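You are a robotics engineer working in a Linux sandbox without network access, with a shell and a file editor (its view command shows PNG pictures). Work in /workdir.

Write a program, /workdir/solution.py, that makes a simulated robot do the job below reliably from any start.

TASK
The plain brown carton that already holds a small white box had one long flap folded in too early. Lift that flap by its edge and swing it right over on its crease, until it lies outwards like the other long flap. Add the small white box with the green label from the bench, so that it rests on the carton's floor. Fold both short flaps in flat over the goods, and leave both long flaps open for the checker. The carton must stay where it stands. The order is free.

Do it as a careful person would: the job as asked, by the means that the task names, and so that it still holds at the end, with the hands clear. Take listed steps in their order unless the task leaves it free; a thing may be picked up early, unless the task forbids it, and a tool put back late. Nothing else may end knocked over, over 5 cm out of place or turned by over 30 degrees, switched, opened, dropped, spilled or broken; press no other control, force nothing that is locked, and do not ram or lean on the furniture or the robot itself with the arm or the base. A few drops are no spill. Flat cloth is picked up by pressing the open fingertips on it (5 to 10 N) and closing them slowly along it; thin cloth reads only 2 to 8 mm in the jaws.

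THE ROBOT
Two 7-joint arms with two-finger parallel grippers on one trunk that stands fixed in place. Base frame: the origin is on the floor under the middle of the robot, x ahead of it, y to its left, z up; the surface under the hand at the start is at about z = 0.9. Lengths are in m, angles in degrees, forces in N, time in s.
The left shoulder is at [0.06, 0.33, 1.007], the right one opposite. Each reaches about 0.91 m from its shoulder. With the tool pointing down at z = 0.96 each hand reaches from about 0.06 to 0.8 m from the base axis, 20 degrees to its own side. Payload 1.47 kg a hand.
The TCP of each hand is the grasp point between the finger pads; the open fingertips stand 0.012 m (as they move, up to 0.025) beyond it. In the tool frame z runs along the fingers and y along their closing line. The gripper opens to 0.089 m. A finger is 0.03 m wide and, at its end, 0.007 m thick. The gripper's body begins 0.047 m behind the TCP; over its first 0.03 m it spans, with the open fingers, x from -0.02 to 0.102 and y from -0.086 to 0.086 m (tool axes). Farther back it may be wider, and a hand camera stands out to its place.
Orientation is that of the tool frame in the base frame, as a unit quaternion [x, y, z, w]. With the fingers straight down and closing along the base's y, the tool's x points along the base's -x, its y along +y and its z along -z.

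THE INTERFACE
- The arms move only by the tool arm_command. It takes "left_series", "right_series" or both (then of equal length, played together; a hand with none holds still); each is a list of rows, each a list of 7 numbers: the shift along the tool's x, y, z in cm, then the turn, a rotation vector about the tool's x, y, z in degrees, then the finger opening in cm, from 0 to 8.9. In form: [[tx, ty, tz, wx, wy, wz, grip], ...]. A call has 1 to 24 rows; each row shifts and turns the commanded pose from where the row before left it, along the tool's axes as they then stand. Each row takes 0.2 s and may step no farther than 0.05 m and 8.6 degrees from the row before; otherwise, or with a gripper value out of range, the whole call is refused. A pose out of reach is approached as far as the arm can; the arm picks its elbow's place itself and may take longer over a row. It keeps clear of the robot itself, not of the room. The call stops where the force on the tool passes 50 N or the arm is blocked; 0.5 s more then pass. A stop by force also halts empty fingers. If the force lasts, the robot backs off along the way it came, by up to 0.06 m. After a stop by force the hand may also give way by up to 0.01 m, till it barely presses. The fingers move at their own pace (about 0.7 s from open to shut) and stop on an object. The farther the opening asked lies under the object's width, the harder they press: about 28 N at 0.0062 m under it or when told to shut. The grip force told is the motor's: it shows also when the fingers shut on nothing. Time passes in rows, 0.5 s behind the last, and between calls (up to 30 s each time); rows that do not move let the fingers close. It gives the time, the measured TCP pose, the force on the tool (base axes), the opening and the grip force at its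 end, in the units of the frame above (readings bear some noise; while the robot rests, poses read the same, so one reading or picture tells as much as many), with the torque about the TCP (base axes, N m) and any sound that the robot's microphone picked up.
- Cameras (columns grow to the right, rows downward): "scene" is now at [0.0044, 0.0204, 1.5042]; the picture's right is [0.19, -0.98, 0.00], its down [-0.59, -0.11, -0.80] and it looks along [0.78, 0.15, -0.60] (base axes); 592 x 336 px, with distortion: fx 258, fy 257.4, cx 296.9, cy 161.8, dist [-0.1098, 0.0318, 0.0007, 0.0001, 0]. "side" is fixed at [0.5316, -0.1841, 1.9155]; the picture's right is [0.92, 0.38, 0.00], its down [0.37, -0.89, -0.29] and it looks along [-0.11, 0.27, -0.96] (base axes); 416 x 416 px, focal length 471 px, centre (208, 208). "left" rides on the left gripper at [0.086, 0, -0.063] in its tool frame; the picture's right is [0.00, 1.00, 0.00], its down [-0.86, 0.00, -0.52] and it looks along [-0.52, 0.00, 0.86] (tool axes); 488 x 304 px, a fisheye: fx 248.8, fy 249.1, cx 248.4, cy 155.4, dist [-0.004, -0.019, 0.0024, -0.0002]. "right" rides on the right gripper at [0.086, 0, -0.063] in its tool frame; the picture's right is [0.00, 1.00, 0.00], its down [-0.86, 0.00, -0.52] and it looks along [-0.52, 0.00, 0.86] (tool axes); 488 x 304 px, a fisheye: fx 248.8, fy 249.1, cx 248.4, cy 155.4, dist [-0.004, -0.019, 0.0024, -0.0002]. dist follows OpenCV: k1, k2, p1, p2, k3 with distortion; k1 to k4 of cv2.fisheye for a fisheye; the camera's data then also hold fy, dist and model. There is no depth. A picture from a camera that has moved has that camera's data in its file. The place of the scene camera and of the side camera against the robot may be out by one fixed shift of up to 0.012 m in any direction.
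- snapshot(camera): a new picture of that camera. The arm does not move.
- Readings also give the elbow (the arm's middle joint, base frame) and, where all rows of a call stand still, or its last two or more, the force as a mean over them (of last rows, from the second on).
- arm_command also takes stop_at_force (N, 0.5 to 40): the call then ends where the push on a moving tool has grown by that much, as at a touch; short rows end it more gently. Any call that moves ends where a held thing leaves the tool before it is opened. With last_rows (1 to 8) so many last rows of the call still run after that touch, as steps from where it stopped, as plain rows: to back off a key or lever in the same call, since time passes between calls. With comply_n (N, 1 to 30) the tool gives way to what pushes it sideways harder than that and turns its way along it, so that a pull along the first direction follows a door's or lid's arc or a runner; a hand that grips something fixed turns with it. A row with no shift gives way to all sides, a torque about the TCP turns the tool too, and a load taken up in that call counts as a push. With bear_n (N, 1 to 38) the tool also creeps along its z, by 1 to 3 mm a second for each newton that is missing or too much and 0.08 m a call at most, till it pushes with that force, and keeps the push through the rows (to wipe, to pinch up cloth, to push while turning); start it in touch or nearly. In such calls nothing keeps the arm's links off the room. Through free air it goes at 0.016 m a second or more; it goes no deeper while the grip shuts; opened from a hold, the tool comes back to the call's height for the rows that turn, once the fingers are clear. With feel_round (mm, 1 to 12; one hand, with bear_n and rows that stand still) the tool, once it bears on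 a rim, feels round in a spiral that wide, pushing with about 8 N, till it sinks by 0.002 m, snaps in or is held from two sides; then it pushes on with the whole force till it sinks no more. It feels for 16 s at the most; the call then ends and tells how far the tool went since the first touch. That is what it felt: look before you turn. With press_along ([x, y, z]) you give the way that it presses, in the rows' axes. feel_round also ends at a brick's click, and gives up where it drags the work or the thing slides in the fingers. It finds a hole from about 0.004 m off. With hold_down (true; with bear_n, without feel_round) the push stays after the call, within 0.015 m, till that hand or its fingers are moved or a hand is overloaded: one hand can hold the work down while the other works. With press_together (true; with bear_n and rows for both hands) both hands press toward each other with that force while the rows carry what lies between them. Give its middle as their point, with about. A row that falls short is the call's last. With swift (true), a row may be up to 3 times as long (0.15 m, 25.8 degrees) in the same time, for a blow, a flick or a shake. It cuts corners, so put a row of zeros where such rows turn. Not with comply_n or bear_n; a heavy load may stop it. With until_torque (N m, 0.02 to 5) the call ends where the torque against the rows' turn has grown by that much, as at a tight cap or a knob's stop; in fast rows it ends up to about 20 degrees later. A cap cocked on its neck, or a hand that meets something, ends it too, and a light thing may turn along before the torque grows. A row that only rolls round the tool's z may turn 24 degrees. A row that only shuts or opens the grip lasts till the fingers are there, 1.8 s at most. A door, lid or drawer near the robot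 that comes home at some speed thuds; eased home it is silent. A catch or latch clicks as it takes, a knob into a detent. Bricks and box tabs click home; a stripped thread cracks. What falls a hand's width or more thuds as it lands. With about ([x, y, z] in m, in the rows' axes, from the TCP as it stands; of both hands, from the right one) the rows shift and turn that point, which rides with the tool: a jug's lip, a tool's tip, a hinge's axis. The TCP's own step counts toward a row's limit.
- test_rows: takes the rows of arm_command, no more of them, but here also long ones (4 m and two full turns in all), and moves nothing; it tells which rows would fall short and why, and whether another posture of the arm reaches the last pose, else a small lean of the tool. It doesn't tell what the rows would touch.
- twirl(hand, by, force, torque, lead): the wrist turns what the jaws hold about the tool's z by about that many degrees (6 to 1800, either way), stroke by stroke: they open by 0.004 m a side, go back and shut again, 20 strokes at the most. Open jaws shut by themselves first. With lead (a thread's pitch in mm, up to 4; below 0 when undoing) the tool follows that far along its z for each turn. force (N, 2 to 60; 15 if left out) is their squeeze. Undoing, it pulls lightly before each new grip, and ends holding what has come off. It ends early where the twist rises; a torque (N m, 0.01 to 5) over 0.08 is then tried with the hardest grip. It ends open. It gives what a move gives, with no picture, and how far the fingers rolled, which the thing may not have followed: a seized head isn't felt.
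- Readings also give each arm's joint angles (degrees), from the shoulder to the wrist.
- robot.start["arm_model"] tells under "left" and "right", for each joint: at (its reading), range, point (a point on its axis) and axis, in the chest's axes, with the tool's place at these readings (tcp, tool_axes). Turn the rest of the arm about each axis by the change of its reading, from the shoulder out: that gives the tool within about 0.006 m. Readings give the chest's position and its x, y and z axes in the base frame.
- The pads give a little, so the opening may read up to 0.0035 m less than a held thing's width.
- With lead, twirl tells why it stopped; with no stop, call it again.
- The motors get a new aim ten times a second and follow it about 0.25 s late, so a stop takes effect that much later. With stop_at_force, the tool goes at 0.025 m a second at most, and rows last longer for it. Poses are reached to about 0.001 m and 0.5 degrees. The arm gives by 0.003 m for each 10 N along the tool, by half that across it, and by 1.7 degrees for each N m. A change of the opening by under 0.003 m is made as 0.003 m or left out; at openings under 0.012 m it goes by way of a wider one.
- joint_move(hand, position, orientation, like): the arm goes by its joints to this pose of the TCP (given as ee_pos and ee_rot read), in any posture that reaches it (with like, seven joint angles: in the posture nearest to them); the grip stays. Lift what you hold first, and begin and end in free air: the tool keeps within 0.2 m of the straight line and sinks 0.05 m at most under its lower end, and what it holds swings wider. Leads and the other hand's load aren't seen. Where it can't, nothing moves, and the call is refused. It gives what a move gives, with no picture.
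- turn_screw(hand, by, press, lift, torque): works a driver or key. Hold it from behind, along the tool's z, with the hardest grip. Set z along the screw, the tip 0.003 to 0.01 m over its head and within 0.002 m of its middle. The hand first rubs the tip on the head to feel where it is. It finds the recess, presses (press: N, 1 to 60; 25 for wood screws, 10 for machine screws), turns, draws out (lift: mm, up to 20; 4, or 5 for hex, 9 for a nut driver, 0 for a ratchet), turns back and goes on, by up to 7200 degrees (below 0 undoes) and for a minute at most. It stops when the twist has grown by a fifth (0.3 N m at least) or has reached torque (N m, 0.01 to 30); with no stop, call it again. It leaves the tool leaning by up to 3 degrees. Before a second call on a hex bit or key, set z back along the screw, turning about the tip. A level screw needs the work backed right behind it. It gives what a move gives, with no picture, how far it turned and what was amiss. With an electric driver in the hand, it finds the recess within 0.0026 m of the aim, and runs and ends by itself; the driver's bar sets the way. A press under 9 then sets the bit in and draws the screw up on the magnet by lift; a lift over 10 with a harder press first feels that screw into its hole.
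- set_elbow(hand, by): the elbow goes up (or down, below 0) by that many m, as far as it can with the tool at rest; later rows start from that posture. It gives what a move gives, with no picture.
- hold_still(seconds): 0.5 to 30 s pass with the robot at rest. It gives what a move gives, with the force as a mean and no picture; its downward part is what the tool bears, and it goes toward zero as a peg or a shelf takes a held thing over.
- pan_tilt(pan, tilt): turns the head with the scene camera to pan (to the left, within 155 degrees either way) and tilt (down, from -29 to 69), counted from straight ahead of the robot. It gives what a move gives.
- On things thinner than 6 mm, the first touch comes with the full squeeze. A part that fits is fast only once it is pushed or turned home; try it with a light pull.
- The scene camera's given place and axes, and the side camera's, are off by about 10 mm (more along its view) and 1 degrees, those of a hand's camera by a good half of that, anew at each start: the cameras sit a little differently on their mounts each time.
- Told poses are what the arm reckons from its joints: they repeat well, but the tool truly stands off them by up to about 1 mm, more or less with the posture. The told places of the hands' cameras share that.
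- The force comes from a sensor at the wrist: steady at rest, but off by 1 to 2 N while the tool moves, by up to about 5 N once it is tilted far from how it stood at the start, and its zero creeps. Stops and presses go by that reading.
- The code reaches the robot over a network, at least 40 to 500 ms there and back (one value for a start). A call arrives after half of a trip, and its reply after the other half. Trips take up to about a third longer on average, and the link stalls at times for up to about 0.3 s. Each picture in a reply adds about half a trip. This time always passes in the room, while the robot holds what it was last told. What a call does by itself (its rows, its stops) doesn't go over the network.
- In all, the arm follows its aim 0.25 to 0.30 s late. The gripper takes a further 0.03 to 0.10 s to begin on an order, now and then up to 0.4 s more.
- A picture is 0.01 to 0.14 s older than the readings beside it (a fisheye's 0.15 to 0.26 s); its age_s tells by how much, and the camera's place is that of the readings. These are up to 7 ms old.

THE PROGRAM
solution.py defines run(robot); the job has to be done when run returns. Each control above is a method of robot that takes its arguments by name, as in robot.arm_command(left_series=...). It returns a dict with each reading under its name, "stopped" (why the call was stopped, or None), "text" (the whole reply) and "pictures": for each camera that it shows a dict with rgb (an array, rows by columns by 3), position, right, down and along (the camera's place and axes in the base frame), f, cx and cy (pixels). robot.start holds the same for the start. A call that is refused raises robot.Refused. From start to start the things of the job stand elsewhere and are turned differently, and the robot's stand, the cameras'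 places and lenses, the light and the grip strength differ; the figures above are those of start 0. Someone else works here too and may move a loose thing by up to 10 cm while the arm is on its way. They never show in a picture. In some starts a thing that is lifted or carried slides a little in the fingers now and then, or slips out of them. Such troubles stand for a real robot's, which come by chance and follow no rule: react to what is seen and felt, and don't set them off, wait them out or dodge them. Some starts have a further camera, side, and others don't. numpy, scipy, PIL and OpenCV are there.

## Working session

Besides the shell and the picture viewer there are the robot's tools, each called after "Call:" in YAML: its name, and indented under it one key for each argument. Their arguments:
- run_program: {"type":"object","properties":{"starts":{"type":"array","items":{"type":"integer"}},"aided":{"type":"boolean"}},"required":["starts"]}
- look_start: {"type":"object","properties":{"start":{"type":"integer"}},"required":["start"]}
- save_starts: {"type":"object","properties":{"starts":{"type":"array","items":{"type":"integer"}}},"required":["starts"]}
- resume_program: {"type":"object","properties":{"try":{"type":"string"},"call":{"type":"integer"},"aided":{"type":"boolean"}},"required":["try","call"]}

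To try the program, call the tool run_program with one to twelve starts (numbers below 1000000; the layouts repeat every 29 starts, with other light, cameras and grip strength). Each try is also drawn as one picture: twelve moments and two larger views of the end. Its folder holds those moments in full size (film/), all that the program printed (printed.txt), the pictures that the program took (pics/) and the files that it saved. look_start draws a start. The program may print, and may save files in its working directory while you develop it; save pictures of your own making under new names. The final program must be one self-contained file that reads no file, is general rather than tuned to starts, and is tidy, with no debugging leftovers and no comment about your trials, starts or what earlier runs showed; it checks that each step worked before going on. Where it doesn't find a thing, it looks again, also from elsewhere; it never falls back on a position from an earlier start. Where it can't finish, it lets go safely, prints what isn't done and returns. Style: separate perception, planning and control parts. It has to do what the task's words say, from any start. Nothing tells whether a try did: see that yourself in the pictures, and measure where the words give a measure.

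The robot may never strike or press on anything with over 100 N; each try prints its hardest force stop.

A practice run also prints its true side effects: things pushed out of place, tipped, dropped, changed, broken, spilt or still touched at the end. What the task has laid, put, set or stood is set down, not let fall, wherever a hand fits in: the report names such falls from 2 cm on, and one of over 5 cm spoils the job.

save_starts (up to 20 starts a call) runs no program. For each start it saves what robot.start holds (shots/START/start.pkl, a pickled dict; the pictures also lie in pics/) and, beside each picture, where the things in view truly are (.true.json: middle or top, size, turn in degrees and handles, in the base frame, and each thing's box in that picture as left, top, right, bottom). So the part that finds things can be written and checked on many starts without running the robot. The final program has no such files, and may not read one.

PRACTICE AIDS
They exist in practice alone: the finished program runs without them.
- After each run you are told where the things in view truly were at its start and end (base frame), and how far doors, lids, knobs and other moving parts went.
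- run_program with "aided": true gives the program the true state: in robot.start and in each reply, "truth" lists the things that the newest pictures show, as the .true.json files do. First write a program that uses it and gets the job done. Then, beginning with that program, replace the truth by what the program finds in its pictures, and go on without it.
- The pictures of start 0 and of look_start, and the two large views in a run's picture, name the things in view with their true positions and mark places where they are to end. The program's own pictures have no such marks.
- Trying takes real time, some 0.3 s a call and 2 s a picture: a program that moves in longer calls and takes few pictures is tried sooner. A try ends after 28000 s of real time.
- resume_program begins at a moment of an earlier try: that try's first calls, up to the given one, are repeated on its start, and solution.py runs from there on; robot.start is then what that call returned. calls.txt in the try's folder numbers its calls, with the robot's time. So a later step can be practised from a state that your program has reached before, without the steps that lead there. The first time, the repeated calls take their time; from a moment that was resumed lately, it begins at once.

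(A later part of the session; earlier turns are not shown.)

Call:
resume_program:
  try: "010_start7"
  call: 185

```text
start 7: the program ran to its end; ended at 413 s after 8 calls; force stops 0; side effects: none; picture: runs/011_start7/film.png
truly, at the start (base frame, m): order box long back flap middle [0.576, -0.18, 1.023], turned to 21.6 degrees (shut 0.0, open 190.0); box of cable clips middle [0.465, 0.153, 0.925], turned -160.0 degrees; order box inside top [0.53, -0.18, 0.904], turned -90.0 degrees; order box short left flap middle [0.53, -0.039, 1.036], turned to 125.0 degrees (shut 0.0, open 190.0); order box short right flap middle [0.53, -0.321, 1.036], turned to 125.0 degrees (shut 0.0, open 190.0); order box long front flap middle [0.407, -0.18, 1.007], turned to 180.5 degrees (shut 0.0, open 190.0); stretch film dispenser middle [0.669, 0.163, 0.936], turned -52.0 degrees; staple gun lever middle [0.548, 0.356, 1.032], turned to -0.0 degrees (shut 0.0, open 22.0); staple gun magazine slider middle [0.529, 0.234, 0.916], slid to 0.0 (shut 0.0, open 0.09); order box middle [0.53, -0.18, 0.953], turned -90.0 degrees; box of wood screws middle [0.53, -0.24, 0.934], turned -90.0 degrees; staple gun middle [0.545, 0.336, 0.961], turned -99.0 degrees; stretch film dispenser film roll middle [0.729, 0.21, 0.936], turned to -0.0 degrees (shut 0.0, open 360.0)
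truly, at the end (base frame, m): order box long back flap middle [0.653, -0.18, 1.008], turned to 180.0 degrees (shut 0.0, open 190.0); box of cable clips middle [0.53, -0.126, 0.929], turned 60.0 degrees; order box inside top [0.53, -0.18, 0.904], turned -90.0 degrees; order box short left flap middle [0.53, -0.039, 1.036], turned to 125.1 degrees (shut 0.0, open 190.0); order box short right flap middle [0.53, -0.321, 1.036], turned to 125.1 degrees (shut 0.0, open 190.0); tape gun middle [0.638, -0.486, 0.933], turned -112.0 degrees; box of wood screws middle [0.53, -0.24, 0.934], turned -90.0 degrees; order box long front flap middle [0.407, -0.18, 1.007], turned to 180.7 degrees (shut 0.0, open 190.0); tape gun pressure roller middle [0.653, -0.554, 0.936], turned to -0.0 degrees (shut 0.0, open 360.0); tape gun tape roll middle [0.729, -0.463, 0.928], turned to 0.1 degrees (shut 0.0, open 360.0); order box middle [0.53, -0.18, 0.953], turned -90.0 degrees; staple gun lever middle [0.548, 0.356, 1.032], turned to -0.0 degrees (shut 0.0, open 22.0); tape gun tape roll middle [0.498, -0.638, 0.928], turned to 0.1 degrees (shut 0.0, open 360.0); cable reel first socket flap middle [0.605, 0.603, 1.096], turned to 0.0 degrees (shut 0.0, open 95.0); cable reel fourth socket flap middle [0.568, 0.644, 1.064], turned to 0.0 degrees (shut 0.0, open 95.0); tape gun middle [0.426, -0.699, 0.933], turned -86.0 degrees
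truly, parts that move: order box long back flap turns from 0 (shut) to 190 (open) degrees: 21.6 at the start, 21.6 to 180 on the way, 180 at the end; order box short left flap turns from 0 (shut) to 190 (open) degrees: 125 at the start, 125 to 125.1 on the way, 125.1 at the end; order box short right flap turns from 0 (shut) to 190 (open) degrees: 125 at the start, 125 to 125.1 on the way, 125.1 at the end; order box long front flap turns from 0 (shut) to 190 (open) degrees: 180.5 at the start, 180.5 to 180.7 on the way, 180.7 at the end; staple gun lever turns from 0 (shut) to 22 (open) degrees: -0 at the start, -0 to -0 on the way, -0 at the end; staple gun magazine slider slides from 0 (shut) to 90 (open) mm: 0 at the start, 0 to 0 on the way, 0 at the end; stretch film dispenser film roll turns from 0 (shut) to 360 (open) degrees: -0 at the start, -0 to -0 on the way, -0 at the end; cable reel first socket flap turns from 0 (shut) to 95 (open) degrees: 0 at the start, 0 to 0 on the way, 0 at the end
start 393.0 [0.3, -0.461, 1.269] [-88.0, 59.0, 153.0, 81.0, -44.0, 146.0, -52.0] [0.091, -0.5551, 1.199] None
elbow 395.0 [0.3, -0.461, 1.269] [-159.0, 30.0, 154.0, 88.0, -14.0, 119.0, -99.0] [-0.033, -0.39, 1.2831] None
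les: [-159.1, 30.5, 154.2, 88.2, -14.4, 118.8, -98.8]
right_elbow: [-0.033, -0.39, 1.2831]
right hand out of reach, approached as far as the arm can: row 1
chest position: [-0.0, 0.0002, 1.0071]
chest axes: [[1.0, 0.0, 0.0001], [0.0, 1.0, -0.0001], [-0.0001, 0.0001, 1.0]]
head pan, tilt: [8.0, 45.0]
entry 398.0 [0.53, -0.405, 1.2] [-167.0, -24.0, 116.0, 64.0, 58.0, 127.0, -117.0] [0.2101, -0.343, 1.264] None
elbow 399.2 [0.53, -0.405, 1.199] [-173.0, -20.0, 129.0, 65.0, 52.0, 123.0, -114.0] [0.198, -0.3541, 1.2701] None
elbow again 400.2 [0.53, -0.405, 1.199] [-173.0, -20.0, 129.0, 65.0, 52.0, 123.0, -114.0] [0.1969, -0.354, 1.2699] None
rest 403.1 [0.3, -0.46, 1.27] [-146.0, 34.0, 150.0, 87.0, -19.0, 121.0, -92.0] [-0.0288, -0.422, 1.2759] None
joint 408.4 [0.3, -0.46, 1.27] [17.0, -29.0, -24.0, 88.0, -13.0, 119.0, -100.0] [-0.0311, -0.3801, 1.2859] None
01]
right_width: 0.0719
right_grip_force: 0.1
right_joint angles: [16.9, -29.4, -23.8, 87.9, -13.2, 118.7, -100.4]
right_elbow: [-0.0311, -0.3801, 1.2859]
chest position: [-0.0001, -0.0, 1.0071]
chest axes: [[1.0, -0.0001, 0.0], [0.0001, 1.0, 0.0001], [0.0, -0.0001, 1.0]]
head pan, tilt: [8.0, 45.0]
entry 411.4 [0.531, -0.404, 1.2] [5.0, 20.0, -47.0, 65.0, 52.0, 122.0, -114.0] [0.1951, -0.3569, 1.2711] None
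elbow 412.8 [0.531, -0.404, 1.2] [-9.0, 16.0, -27.0, 66.0, 45.0, 118.0, -111.0] [0.1819, -0.373, 1.2749] None
```

```bash
cd /workdir; ls; wc -l src/*; cat build.sh; cat src/a_geometry.py
```

```text
build.sh
dev
dump.py
mont.py
pics
runs
shots
solution.py
src
src_bak1
start0
v
  219 src/a_geometry.py
  232 src/b_fit.py
  201 src/c_find.py
  359 src/d_plan.py
   76 src/e_control.py
  291 src/f_job.py
 1378 total
#!/bin/sh
cd /workdir
if [ "$1" = final ]; then cat src/*.py > solution.py; else cat src/*.py dev/wrap.py > solution.py; fi
python3 -c "import ast;ast.parse(open('/workdir/solution.py').read())"
"""Open the carton's folded-in long flap, add the small white box, fold the short flaps.

Parts: shapes (carton, boxes and hand as cuboids), perception (fitting these shapes to
pictures), planning (grips, paths and flap strokes), control (the arms) and the job itself.
Lengths are in m and angles in degrees; places are in the base frame.
"""
from dataclasses import dataclass, replace
from functools import cached_property, lru_cache
from itertools import islice, product

import cv2
import numpy as np
from scipy import ndimage
from scipy.spatial.transform import Rotation, Slerp

# ----------------------------------------------------------------------------- shapes

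UP = np.array([0.0, 0.0, 1.0])
BENCH_Z = 0.9
CARD = 0.004                                # thickness of the card
CARTON_HALF = np.array([0.085, 0.12])       # across and along the carton, outside
RIM = 0.106
FLAP_LENGTH = 0.0808
BOX_SIZE = (0.09, 0.065, 0.05)              # the box to add
BOX_STANCES = (BOX_SIZE, (0.05, 0.065, 0.09), (0.09, 0.05, 0.065))      # flat, on its end, on its side
GOODS_SIZE = (0.1, 0.07, 0.06)              # the box that is in the carton already

# Flap name: (way inwards in the carton's axes, crease from the middle, crease height, half width)
FLAPS = {
    "front": (np.array([1.0, 0.0, 0.0]), 0.083, 0.108, 0.1185),
    "back": (np.array([-1.0, 0.0, 0.0]), 0.083, 0.108, 0.1185),
    "left": (np.array([0.0, -1.0, 0.0]), 0.118, 0.103, 0.0783),
    "right": (np.array([0.0, 1.0, 0.0]), 0.118, 0.103, 0.0783),
}
LONG_FLAPS, SHORT_FLAPS = ("front", "back"), ("left", "right")

SHOULDERS = {"left": np.array([0.06, 0.33, 1.007]), "right": np.array([0.06, -0.33, 1.007])}
WRIST = np.array([0.0, 0.0, -0.247])        # where the last two joints' axes are nearest, in the tool frame
WIDEST = 0.089                              # the gripper's opening


def turn(axis, degrees):
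    return Rotation.from_rotvec(np.radians(degrees) * np.eye(3)["xyz".index(axis)]).as_matrix()


def heading(vector):
    return np.degrees(np.arctan2(vector[1], vector[0]))


def norm(vectors):
    return np.sqrt(np.einsum("...i,...i", vectors, vectors))


@dataclass
class Pose:
    place: np.ndarray
    axes: np.ndarray

    def to_base(self, points):
        return self.place + np.asarray(points) @ self.axes.T

    def to_local(self, points):
        return (np.asarray(points) - self.place) @ self.axes

    def shifted(self, shift):
        return replace(self, place=self.place + shift)

    def backed(self, by):
        return self.shifted(-by * self.axes[:, 2])

    def turned(self, turning):
        """Turned about its own axes."""
        return replace(self, axes=self.axes @ turning)

    def angle_to(self, other):
        return np.degrees(Rotation.from_matrix(self.axes.T @ other.axes).magnitude())

    def carry(self, local):
        """A pose or block given in this pose's frame, in the base frame."""
        return replace(local, place=self.to_base(local.place), axes=self.axes @ local.axes)

    def relative(self, other):
        """A pose or block of the base frame, in this pose's frame."""
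        return replace(other, place=self.to_local(other.place), axes=self.axes.T @ other.axes)


@dataclass
class Block(Pose):
    half: np.ndarray

    @classmethod
    def between(cls, low, high):
        low, high = np.array(low, float), np.array(high, float)
        return cls((low + high) / 2, np.eye(3), np.abs(high - low) / 2)

    @classmethod
    def beam(cls, start, end, half_width, half_thickness):
        along = (end - start) / norm(end - start)
        across = np.cross(along, (1, 0, 0)) / norm(along[1:])
        return cls((start + end) / 2, np.column_stack([np.cross(across, along), across, along]),
                   np.array([half_width, half_thickness, norm(end - start) / 2]))

    def grown(self, by):
        return replace(self, half=self.half + by)

    def corners(self):
        return self.to_base(self.half * np.array(list(product((-1, 1), repeat=3))))

    def coordinates(self, points):
        """As to_local, but in three rows, which is faster for many points."""
        return self.axes.T @ points.reshape(-1, 3).T - (self.place @ self.axes)[:, None]

    def distance(self, points):
        """Signed distance of points from the surface."""
        over = np.abs(self.coordinates(points)) - self.half[:, None]
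        return (np.linalg.norm(np.maximum(over, 0), axis=0) + np.minimum(over.max(0), 0)).reshape(points.shape[:-1])

    def hides(self, eye, points):
        """Whether the lines of sight from eye pass through the block before they end at points."""
        start = self.coordinates(eye)
        pace = 1 / (self.coordinates(points) - start + 1e-12)
        middle, spread = -start * pace, self.half[:, None] * np.abs(pace)
        enter, leave = (middle - spread).max(0), (middle + spread).min(0)
        return ((enter < leave) & (enter < 1) & (leave > 0)).reshape(points.shape[:-1])

    def surface(self, spacing):
        """Points on the surface, edges and corners included."""
        ticks = [np.linspace(-1, 1, int(np.ceil(2 * h / spacing)) + 1) for h in self.half]
        grid = np.stack(np.meshgrid(*ticks), -1).reshape(-1, 3)
        return self.to_base(grid[np.abs(grid).max(1) == 1] * self.half)


@dataclass
class Carton:
    """Its frame lies on the bench, x across the carton and away from the robot.

    A flap's angle is 0 where it lies flat inwards and 180 where it lies flat outwards.
    """
    place: np.ndarray
    yaw: float
    angles: dict

    @property
    def pose(self):
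        return Pose(self.place, turn("z", self.yaw))

    def flap_frame(self, name, angle):
        """At the crease's middle: x to the flap's edge, z the way that it opens."""
        inwards, offset, height, _ = FLAPS[name]
        cos, sin = np.cos(np.radians(angle)), np.sin(np.radians(angle))
        axes = np.column_stack([cos * inwards + sin * UP, np.cross(UP, inwards), cos * UP - sin * inwards])
        return self.pose.carry(Pose(height * UP - offset * inwards, axes))

    def flap(self, name):
        width = FLAPS[name][3]
        sheet = Block.between((0, -width, -CARD / 2), (FLAP_LENGTH, width, CARD / 2))
        return self.flap_frame(name, self.angles[name]).carry(sheet)

    def walls(self):
        (x, y), pose, low = CARTON_HALF, self.pose, FLAPS["left"][2] - CARD / 2
        walls = [Block.between((s * x, -y, 0), (s * (x - CARD), y, RIM)) for s in (-1, 1)]
        walls += [Block.between((-x, s * y, 0), (x, s * (y - CARD), low)) for s in (-1, 1)]
        return [pose.carry(wall) for wall in walls]

    def blocks(self):
        return [self.flap(name) for name in FLAPS] + self.walls()

    def contains(self, points, margin=0.0):
        return np.all(np.abs(self.pose.to_local(points)[..., :2]) < CARTON_HALF + margin, axis=-1)


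def standing_box(x, y, floor, yaw, size):
    return Block(np.array([x, y, floor + size[2] / 2]), turn("z", yaw), np.array(size) / 2)


def restanced(box):
    """The same box with its axes named as in BOX_STANCES: z is the one that points upwards most."""
    upper = np.abs(box.axes[2]).argmax()
    stance = min(BOX_STANCES, key=lambda size: abs(size[2] - 2 * box.half[upper]))
    x, z = box.axes[:, np.abs(2 * box.half - stance[0]).argmin()], box.axes[:, upper] * np.sign(box.axes[2, upper])
    return Block(box.place, np.column_stack([x, np.cross(z, x), z]), np.array(stance) / 2)


def tool_axes(yaw, lean=0.0, roll=0.0):
    """Fingers down, at yaw 0 with the camera on the robot's side; lean swings them to the camera's side."""
    return turn("z", yaw) @ np.diag([-1.0, 1.0, -1.0]) @ turn("y", lean) @ turn("x", roll)


def fingertip_reach(opening):
    """How far the fingertips stand beyond the TCP: they swing on links."""
    return np.sqrt(0.055 ** 2 - (opening / 2 - 0.009) ** 2) - 0.03


def finger_blocks(opening):
    """Both fingers with their links, in the tool frame."""
    pad, tip = opening / 2, fingertip_reach(opening)
    knuckle = [np.interp(opening, (0, 0.065, WIDEST), ends) for ends in ((0.048, 0.075, 0.0825), (-0.037, -0.056, -0.067))]
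    blocks = []
    for mirror in np.array([(1, 1, 1), (1, -1, 1)]):
        joints = mirror * np.array([(0, pad + 0.011, tip - 0.04), (0, pad + 0.03, tip - 0.061),
                                    (0, *knuckle), (0, 0.041, -0.088)])
        blocks += [Block.between(mirror * (-0.015, pad, tip), mirror * (0.015, pad + 0.007, tip - 0.014)),
                   Block.between(mirror * (-0.015, pad, tip - 0.014), mirror * (0.015, pad + 0.015, tip - 0.045))]
        blocks += [Block.beam(start, end, half_width, 0.005)
                   for start, end, half_width in zip(joints, joints[1:], (0.012, 0.007, 0.007))]
    return blocks


HAND_BODY = [Block.between((-0.022, -0.052, -0.047), (0.022, 0.052, -0.08)),
             Block.between((-0.038, -0.05, -0.08), (0.038, 0.05, -0.2)),
             Block.between((-0.056, -0.017, -0.075), (-0.03, 0.017, -0.125)),
             Block.between((0.066, -0.017, -0.05), (0.108, 0.017, -0.1)),
             Block.between((0.038, -0.008, -0.085), (0.08, 0.008, -0.125))]


@lru_cache
def hand_points(opening):
    return np.vstack([block.surface(0.01) for block in finger_blocks(opening)]
                     + [block.surface(0.018) for block in HAND_BODY])
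```

```bash
cd /workdir; cat src/b_fit.py src/c_find.py
```

```text
# ----------------------------------------------------------------------------- perception

MOUNT_SPREAD = {"scene": np.array([0.01] * 3 + [0.015] * 3),
                "left": np.array([0.004] * 3 + [0.007] * 3),
                "right": np.array([0.004] * 3 + [0.007] * 3)}
FAINT_EDGE, CLEAR_EDGE = 0.02, 0.08         # change of colour per pixel, relative to the brightness


class View:
    """One picture with its camera. mounts holds each camera's shift and turn on its mount."""

    def __init__(self, name, picture, mounts, robot_blocks):
        self.name, self.picture, self.mounts, self.robot_blocks = name, picture, mounts, robot_blocks
        self.rgb = cv2.GaussianBlur(picture["rgb"].astype(np.float32), (0, 0), 0.7)
        self.told = Pose(np.array(picture["position"], float),
                         np.column_stack([picture["right"], picture["down"], picture["along"]]))

    def camera(self, mount=None):
        mount = self.mounts[self.name] if mount is None else mount
        return self.told.carry(Pose(mount[:3], Rotation.from_rotvec(mount[3:]).as_matrix()))

    def project(self, points, mount=None):
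        picture = self.picture
        x, y, z = np.moveaxis(self.camera(mount).to_local(points), -1, 0)
        k = picture.get("dist", np.zeros(5))
        if picture.get("model") == "fisheye":
            radius = np.hypot(x, y) + 1e-9
            angle = np.arctan2(radius, z)
            sq = np.minimum(angle, 1.5) ** 2
            scale = angle * (1 + sq * (k[0] + sq * (k[1] + sq * (k[2] + sq * k[3])))) / radius
            x, y = x * scale, y * scale
        else:
            x, y = x / np.maximum(z, 1e-3), y / np.maximum(z, 1e-3)
            sq = np.minimum(x * x + y * y, 2.5)
            scale = 1 + sq * (k[0] + sq * (k[1] + sq * k[4]))
            x, y = (x * scale + 2 * k[2] * x * y + k[3] * (sq + 2 * x * x),
                    y * scale + 2 * k[3] * x * y + k[2] * (sq + 2 * y * y))
        return np.stack([picture["cx"] + picture["f"] * x,
                         picture["cy"] + picture.get("fy", picture["f"]) * y], -1)

    def project_edges(self, points, tangents):
        """The points' pixels, and the edges' directions there."""
        pixels = self.project(points)
        ways = self.project(points + 0.002 * tangents) - pixels
        return pixels, ways / (norm(ways)[..., None] + 1e-9)

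    def framed(self, pixels, border=3):
        """Whether pixels lie in the picture, clear of a fisheye's dark corners."""
        size = np.array(self.rgb.shape[1::-1])
        inside = np.all((pixels > border) & (pixels < size - 1 - border), axis=-1)
        if self.picture.get("model") == "fisheye":
            inside &= norm(pixels - size / 2) < 0.52 * size[0]
        return inside

    def sees(self, points, blocks=()):
        eye = self.camera().place
        seen = self.framed(self.project(points))
        for block in list(blocks) + self.robot_blocks:
            seen &= ~block.hides(eye, points)
        return seen

    @cached_property
    def colours(self):
        """Masks of the colours that matter, judged against the bench's wood in the same picture."""
        red, green, blue = np.moveaxis(np.log(self.rgb + 8), -1, 0)
        tone = np.stack([red - blue, red - green, green], -1)
        woody = tone[(np.abs(tone[..., 0] - 0.7) < 0.3) & (np.abs(tone[..., 1] - 0.23) < 0.16)]
        if len(woody) < 500:
            woody = np.array([[0.67, 0.24, 5.0]])
        wood = np.median(woody[woody[:, 2] >= np.percentile(woody[:, 2], 50)], axis=0)
        warmth, redness, light = np.moveaxis(tone - wood, -1, 0)
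        masks = {"wood": (warmth > -0.2) & (warmth < 0.35) & (np.abs(redness - 0.02) < 0.11) & (light > -0.8),
                 "card": (np.abs(warmth + 0.07) < 0.22) & (np.abs(redness - 0.02) < 0.1) & (light < -0.15),
                 "white": (np.abs(warmth + 0.52) < 0.26) & (np.abs(redness + 0.17) < 0.14) & (light > -1.1),
                 "green": (redness < -0.4) & (warmth - redness < -0.25) & (warmth - redness > -0.55)}
        masks["white"] |= masks["green"]
        masks["print"] = ndimage.binary_erosion(ndimage.binary_closing(masks["white"], iterations=2), iterations=3)
        return {name: mask.astype(np.float32) for name, mask in masks.items()}

    @cached_property
    def edge_field(self):
        """The blurred direction of edges, as cosine and sine of twice their angle."""
        level = norm(self.rgb)[..., None] + 40
        down, right = (part / level for part in np.gradient(self.rgb, axis=(0, 1)))
        field = np.stack([np.sum(down * down - right * right, -1), -2 * np.sum(down * right, -1)], -1)
        field /= norm(field)[..., None] + (2 * FAINT_EDGE) ** 2
        return cv2.GaussianBlur(field.astype(np.float32), (0, 0), 2.0)

    def shows(self, colour, points):
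        return sample(self.colours[colour], self.project(points))

    def sweep(self, blocks, shifts, spacing):
        """For each shift of the blocks, roughly how well their silhouettes lie on edges."""
        total, count = np.zeros(len(shifts)), np.zeros(len(shifts))
        for block in blocks:
            local, ways, signs = edge_points(block, spacing)
            rows, columns = np.nonzero(faces_shown(block, signs, self.camera().place - shifts) == 1)
            pixels, ways = self.project_edges(block.to_base(local)[columns] + shifts[rows],
                                              (ways @ block.axes.T)[columns])
            doubled = np.stack([ways[:, 0] ** 2 - ways[:, 1] ** 2, 2 * ways[:, 0] * ways[:, 1]], -1)
            total += np.bincount(rows, np.sum(sample(self.edge_field, pixels) * doubled, -1)
                                 * self.framed(pixels), len(shifts))
            count += np.bincount(rows, minlength=len(shifts))
        return total / np.maximum(count, 1)


def sample(image, pixels):
    """Values of an image at pixels (any shape by 2), linearly interpolated."""
    flat = pixels.reshape(-1, 2).astype(np.float32)
    padded = np.pad(flat, ((0, 1024 - len(flat) % 1024), (0, 0))).reshape(-1, 1024, 2)
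    values = cv2.remap(image, padded, None, cv2.INTER_LINEAR, borderMode=cv2.BORDER_REPLICATE)
    return values.reshape(-1, *image.shape[2:])[:len(flat)].reshape(*pixels.shape[:-1], *image.shape[2:])


def edge_points(block, spacing):
    """Points on a block's edges in its own frame, the edges' directions, and the faces that meet there."""
    local, ways, signs = [], [], []
    for along, first, second in product(np.flatnonzero(block.half > CARD), (-1, 1), (-1, 1)):
        count = max(2, int(2 * block.half[along] / spacing))
        ticks = ((np.arange(count) + 0.5) / count * 2 - 1) * 0.95
        way, sign = np.zeros((count, 3)), np.zeros((count, 3))
        way[:, along], sign[:, (along + 1) % 3], sign[:, (along + 2) % 3] = 1, first, second
        local.append((sign + ticks[:, None] * way) * block.half)
        ways.append(way)
        signs.append(sign)
    return np.vstack(local), np.vstack(ways), np.vstack(signs)


def faces_shown(block, signs, eyes):
    """How many of each edge's two faces are turned to the eye. With one, it is on the silhouette."""
    return np.sum(signs * block.to_local(eyes)[..., None, :] > block.half, axis=-1)


@dataclass
class Outline:
    """Points on the edges that some blocks show in a view, each in its own block's frame."""
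    view: View
    owner: np.ndarray
    local: np.ndarray
    points: np.ndarray
    tangents: np.ndarray
    outer: np.ndarray                       # whether it is on the silhouette

    @classmethod
    def of(cls, view, blocks, screens=(), spacing=0.008, flaps=False):
        """screens may hide edges. Of flaps only the silhouette counts, and not the crease at -x."""
        eye = view.camera().place
        parts = []
        for index, block in enumerate(blocks):
            local, ways, signs = edge_points(block, spacing)
            faces = faces_shown(block, signs, eye)
            keep = (faces == 1) & (signs[:, 0] >= 0) if flaps else faces > 0
            parts.append((np.full(keep.sum(), index), local[keep], block.to_base(local[keep]),
                          ways[keep] @ block.axes.T, faces[keep] == 1))
        fields = [np.concatenate(part) for part in zip(*parts)]
        keep = view.sees(fields[2], [block.grown(-0.0005) for block in blocks] + list(screens))
        return cls(view, *(field[keep] for field in fields))

    def placed(self, blocks):
        places, axes = np.array([b.place for b in blocks]), np.array([b.axes for b in blocks])
        return places[self.owner] + np.einsum("nij,nj->ni", axes[self.owner], self.local)

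    def match(self, search):
        """For each point the picture's edge within search (m): pixel, normal, miss (px), contrast."""
        pixels, ways = self.view.project_edges(self.points, self.tangents)
        normals = np.stack([-ways[:, 1], ways[:, 0]], -1)
        span = np.maximum(2.0, search * self.view.picture["f"] / norm(self.points - self.view.camera().place))
        steps = np.arange(-np.ceil(span.max()) - 2, np.ceil(span.max()) + 3)
        line = pixels[:, None] + steps[:, None] * normals[:, None]
        profile = sum(sample(self.view.rgb, line + t * ways[:, None]) for t in (-1.5, 0, 1.5)) / 3
        contrast = norm(profile[:, 2:] - profile[:, :-2]) / 2 / (norm(profile[:, 1:-1]) + 40)
        before, peak, after, steps = contrast[:, :-2], contrast[:, 1:-1], contrast[:, 2:], steps[2:-2]
        merit = np.minimum(peak, 2 * CLEAR_EDGE) * np.exp(-(steps / span[:, None]) ** 2)
        merit *= (peak >= before) & (peak > after) & (np.abs(steps) <= span[:, None])
        merit *= 1 - 0.8 * sample(self.view.colours["print"], line[:, 2:-2])
        best = (np.arange(len(merit)), merit.argmax(1))
        bend = np.maximum(2 * peak[best] - before[best] - after[best], 1e-6)
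        miss = steps[best[1]] + np.clip((after[best] - before[best]) / (2 * bend), -0.5, 0.5)
        return pixels + miss[:, None] * normals, normals, miss, peak[best] * (merit[best] > 0)

    def support(self, slack=0.0015):
        """For each point, from 0 to 1, how well an edge in the picture bears it out."""
        if not len(self.points):
            return np.zeros(0)
        _, _, miss, contrast = self.match(2 * slack)
        allowed = np.maximum(1.2, slack * self.view.picture["f"] / norm(self.points - self.view.camera().place))
        return np.clip(contrast / FAINT_EDGE - 0.5, 0, 1) * np.exp(-(miss / allowed) ** 2 / 2)


def fit_edges(shape, start, spread, views, searches, calibrate=False):
    """Fits a shape's parameters, and with calibrate also the cameras' mounts, to the edges in views.

    shape(parameters) gives the blocks and the options of Outline.of; spread says how far each
    parameter may lie from start; searches is the falling series of distances to look for edges.
    """
    names = sorted({view.name for view in views}) if calibrate else []
    mounts, count = views[0].mounts, len(start)
    prior = np.concatenate([start] + [np.zeros(6) for _ in names])
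    spread = np.concatenate([spread] + [MOUNT_SPREAD[name] for name in names])
    state = np.concatenate([start] + [mounts[name] for name in names])

    def mount_of(name, values):
        return values[count:].reshape(-1, 6)[names.index(name)] if calibrate else None

    for search in searches:
        blocks, options = shape(state[:count])
        outlines = [o for o in (Outline.of(view, blocks, **options) for view in views) if len(o.points)]
        if not outlines:
            break
        targets, normals, _, contrast = (np.concatenate(part) for part in zip(*(o.match(search) for o in outlines)))
        scale = np.concatenate([np.maximum(0.7, 0.3 * search * o.view.picture["f"]
                                           / norm(o.points - o.view.camera().place)) for o in outlines])

        def misses(values):
            moved = shape(values[:count])[0]
            pixels = np.vstack([o.view.project(o.placed(moved), mount_of(o.view.name, values)) for o in outlines])
            return np.sum((pixels - targets) * normals, axis=1)

        miss = misses(state)
        slopes = np.column_stack([(misses(state + 0.01 * nudge) - miss) / 0.01 for nudge in np.diag(spread)])
        trust = np.clip((contrast - FAINT_EDGE / 2) / CLEAR_EDGE, 0, 1) / scale ** 2
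        step = np.zeros(len(state))
        for softness in (3, 2, 1.5, 1, 1):
            weighted = slopes.T * trust / (1 + ((miss + slopes @ step) / (softness * scale)) ** 2) ** 2
            step = -np.linalg.solve(weighted @ slopes + np.eye(len(state)),
                                    weighted @ miss + (state - prior) / spread)
        state = state + step * spread
        for name in names:
            mounts[name] = mount_of(name, state).copy()
    return state[:count]


WIDE_SEARCH = (0.025, 0.02, 0.015, 0.01, 0.007, 0.005, 0.003, 0.003)
NEAR_SEARCH = (0.008, 0.005, 0.003, 0.003)
SURE, LIKELY, POSSIBLE = 0.8, 0.6, 0.3      # levels of support


def grid(xs, ys, step, z=0.0):
    """Points on a level rectangle."""
    x, y = np.meshgrid(np.arange(xs[0], xs[1], step), np.arange(ys[0], ys[1], step), indexing="ij")
    return np.stack([x, y, np.full_like(x, z)], -1)


def distinct(scored, count, apart):
    """The best things of a list of (score, thing), each more than apart from the better ones."""
    kept = []
    for _, thing in sorted(scored, key=lambda pair: -pair[0]):
        if len(kept) < count and all(norm(thing.place - other.place) > apart for other in kept):
            kept.append(thing)
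    return kept


def carton_outline(view, carton, screens=()):
    return Outline.of(view, [carton.flap(name) for name in FLAPS], carton.walls() + list(screens), flaps=True)


def carton_support(views, carton, screens=()):
    """From 0 to 1, how well the views bear the carton out."""
    support = np.concatenate([carton_outline(view, carton, screens).support() for view in views])
    return support.sum() / max(len(support), 40)


def fit_carton(carton, views, searches, calibrate=False, screens=()):
    def unpack(values):
        return Carton(np.array([values[0], values[1], BENCH_Z]), values[2], dict(zip(FLAPS, values[3:])))

    def shape(values):
        moved = unpack(values)
        return [moved.flap(name) for name in FLAPS], dict(screens=moved.walls() + list(screens), flaps=True)

    start = np.array([*carton.place[:2], carton.yaw] + [carton.angles[name] for name in FLAPS])
    return unpack(fit_edges(shape, start, [0.02, 0.02, 5, 4, 4, 4, 4], views, searches, calibrate))


def read_flaps(carton, views, screens=()):
    """The carton with each flap at the angle whose edges the views show best."""
    for name in FLAPS:
        others = [carton.flap(other) for other in FLAPS if other != name] + carton.walls() + list(screens)

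        def merit(angle):
            flap = replace(carton, angles={name: angle}).flap(name)
            return sum(np.sum(Outline.of(view, [flap], others, 0.012, flaps=True).support(0.002) - 0.45)
                       for view in views)

        best = max([carton.angles[name], *np.arange(0, 191, 3.0)], key=merit)
        carton = replace(carton, angles={**carton.angles, name: best})
    return carton


def find_carton(views, angle_sets):
    """Searches the bench for a carton whose flaps stand about as in one of angle_sets."""
    places = grid((0.3, 0.85), (-0.55, 0.55), 0.012).reshape(-1, 3)
    scored = []
    for yaw, angles in product(np.arange(-42, 43, 7.0), angle_sets):
        carton = Carton(BENCH_Z * UP, yaw, angles)
        flaps = [carton.flap(name) for name in FLAPS]
        spots = np.vstack([flap.to_base([(0, s * 0.7 * flap.half[1], 0) for s in (-1, 0, 1)]) for flap in flaps])
        brown = sum(view.shows("card", places[:, None] + spots).mean(1) for view in views)
        likely = np.argsort(-brown)[:200]
        scores = brown[likely] * sum(view.sweep(flaps, places[likely], 0.03) for view in views)
        scored += [(scores[k], replace(carton, place=carton.place + places[likely[k]]))
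                   for k in np.argsort(-scores)[:3]]
    mounts, results = views[0].mounts, []
    before = dict(mounts)
    for guess in distinct(scored, 4, 0.02):
        carton = fit_carton(guess, views, WIDE_SEARCH, calibrate=True)
        results.append((carton_support(views, carton), carton))
        mounts.update(before)
    return max(results, key=lambda pair: pair[0])


# How far a box may lie from a guess: shifts along its own axes, then turns about them (radians)
STANDING = np.array([0.02, 0.02, 0.001, 1e-4, 1e-4, 0.2])
STEADY = np.array([0.004, 0.002, 0.004, 0.01, 0.01, 0.01])
TWISTING = np.array([0.006, 0.006, 0.006, 0.1, 0.05, 0.02])
SLIDING = np.array([0.015, 0.002, 0.015, 0.02, 0.3, 0.02])
LOOSE = np.array([0.015, 0.015, 0.015, 0.3, 0.3, 0.3])
ROUNDING = 0.0005                           # its rounded edges make a box look this much smaller all round


def nudged(box, by):
    return box.shifted(box.axes @ by[:3]).turned(Rotation.from_rotvec(by[3:]).as_matrix())


def box_support(views, box, screens=()):
    """From 0 to 1, how well the views bear out a white box: its edges, and the colour of its top."""
    edges, weights, white = [], [], []
    top = box.grown(-0.006).surface(0.01)
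    top = top[top[:, 2] > np.percentile(top[:, 2], 70) - 0.001]
    for view in views:
        outline = Outline.of(view, [box], screens, 0.005)
        beyond = box.to_base(outline.local * (1 + 0.006 / box.half))
        edges.append(outline.support() * (1 - 0.4 * outline.outer * view.shows("white", beyond)))
        weights.append(np.where(outline.outer, 1.0, 0.4))
        white.append(view.shows("white", top[view.sees(top, screens)]))
    edges, weights, white = np.concatenate(edges), np.concatenate(weights), np.concatenate(white)
    return edges @ weights / max(weights.sum(), 30) * min(1.0, (white.sum() + 1) / (len(white) + 1) / 0.85)


def shows_label(views, box, screens):
    """Whether some view shows green on the box."""
    skin = box.grown(-0.002).surface(0.005)
    return any(np.sum(view.shows("green", skin[view.sees(skin, screens)]) > 0.5) > 10 for view in views)


def fit_box(guess, views, screens, freedom):
    """The box near a guess that the views show: its support, and the box."""
    shown = guess.grown(-ROUNDING)
    nudge = fit_edges(lambda values: ([nudged(shown, values)], dict(screens=screens, spacing=0.005)),
                      np.zeros(6), freedom, views, np.minimum((0.012,) + NEAR_SEARCH, freedom[0]))
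    return box_support(views, nudged(shown, nudge), screens), nudged(guess, nudge * (freedom > 0.001))


def track_box(known, views, screens, freedom):
    """Like fit_box, but where the fit is poor it starts again from all round the known pose."""
    best = fit_box(known, views, screens, freedom)
    if best[0] > SURE:
        return best
    guesses = [nudged(known, sign * step) for step in np.diag(freedom)[freedom > 0.01] for sign in (-1, -0.5, 0.5, 1)]
    return max([best] + [fit_box(guess, views, screens, freedom) for guess in guesses], key=lambda pair: pair[0])


def find_held(known, pads, views, screens, freedom):
    """The box between the pads (a point). It may have slid and pivoted there."""
    best = fit_box(known, views, screens, freedom)
    if best[0] > SURE:
        return best
    guesses = [nudged(known, np.array([x, 0, z, 0, np.radians(pitch), 0]))
               for x, z, pitch in product(np.arange(-0.048, 0.05, 0.016), (0.012, 0, -0.012, -0.024), (0, -22, 22, -45, 45))]
    fits = [fit_box(guess, views, screens, np.maximum(freedom, SLIDING)) for guess in guesses if guess.distance(pads) < 0.02]
    slid = max(fits, key=lambda pair: pair[0] * (pair[1].distance(pads) < 0.02))
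    return slid if 1 - slid[0] < (1 - best[0]) / 2 else best


def find_boxes(views, places, sizes, screens):
    """Searches for white boxes that stand on places: (support, box) for each, the best first."""
    found = []
    for size in sizes:
        top = places + (size[2] - 0.01) * UP
        likely = places[sum(view.sees(top, screens) * (view.shows("white", top) - 0.4) for view in views) > 0.3]
        scored = []
        for yaw in np.arange(0, 180, 12.0) if len(likely) else ():
            box = standing_box(0, 0, 0, yaw, size)
            spots = likely[:, None] + box.grown(-0.01).corners()
            scores = sum(view.sweep([box], likely, 0.02) * view.shows("white", spots).mean(1) for view in views)
            scored += [(scores[k], box.shifted(likely[k])) for k in np.argsort(-scores)[:25]]
        guesses = distinct(scored, 3, 0.01) + distinct(scored, 5, 0.06)[1:]
        found += [fit_box(guess, views, screens, STANDING) for guess in guesses]
    return sorted(found, key=lambda pair: -pair[0])


class Bench:
    """The bench top and the things on it, the carton and the box left out.

    Space counts as taken unless some view shows bare wood through it.
    """
    CELL = 0.006

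    def __init__(self, views, carton, box=None):
        self.floor = grid((0.1, 0.9), (-0.7, 0.8), self.CELL, BENCH_Z)
        screens = carton.blocks()
        seen = np.array([view.sees(self.floor, screens) for view in views])
        wood = np.sum(seen & [view.shows("wood", self.floor) > 0.9 for view in views], axis=0)
        labels = ndimage.label(ndimage.binary_opening((wood >= 2) & (wood >= 0.7 * seen.sum(0)), iterations=3))[0]
        surest = np.argwhere((labels > 0) & (np.bincount(labels.ravel())[labels] > 300))
        top = np.zeros(labels.shape, np.uint8)
        cv2.fillConvexPoly(top, cv2.convexHull(surest[:, ::-1].astype(np.int32)), 1)
        self.inland = self.CELL * ndimage.distance_transform_edt(top)

        behind_edge = np.logical_or.accumulate(self.inland > 0.015, axis=0)
        feet = behind_edge & (wood == 0) & seen.any(0) & ~carton.contains(self.floor, 0.015)
        feet = ndimage.binary_dilation(ndimage.binary_opening(feet), iterations=2)
        taken = np.repeat(feet[..., None], 45, axis=2)
        points = self.floor[0, 0] + self.CELL * np.argwhere(taken)
        left = np.flatnonzero(~carton.contains(points, 0.015) & (box is None or box.distance(points) > 0.015))
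        for view in views:
            clear = view.shows("wood", points[left]) > 0.9
            if box is not None:
                eye = view.camera().place
                clear |= (box.hides(eye, eye + 9 * (points[left] - eye)) & ~box.hides(eye, points[left])
                          & (view.shows("white", points[left]) > 0.1))
            clear[clear] = view.sees(points[left[clear]], screens)
            left = left[~clear]
        taken[taken] = np.isin(np.arange(len(points)), left)
        borne = ndimage.maximum_filter1d(taken, 7, axis=2, mode="constant", cval=True, origin=3)
        self.gaps = self.CELL * ndimage.distance_transform_edt(~(taken & np.logical_and.accumulate(borne, axis=2)))

    def distance(self, points):
        """From the nearest thing on the bench."""
        cells = np.moveaxis((points - self.floor[0, 0]) / self.CELL, -1, 0)
        return ndimage.map_coordinates(self.gaps, cells, order=1, cval=1.0) - self.CELL / 2
```

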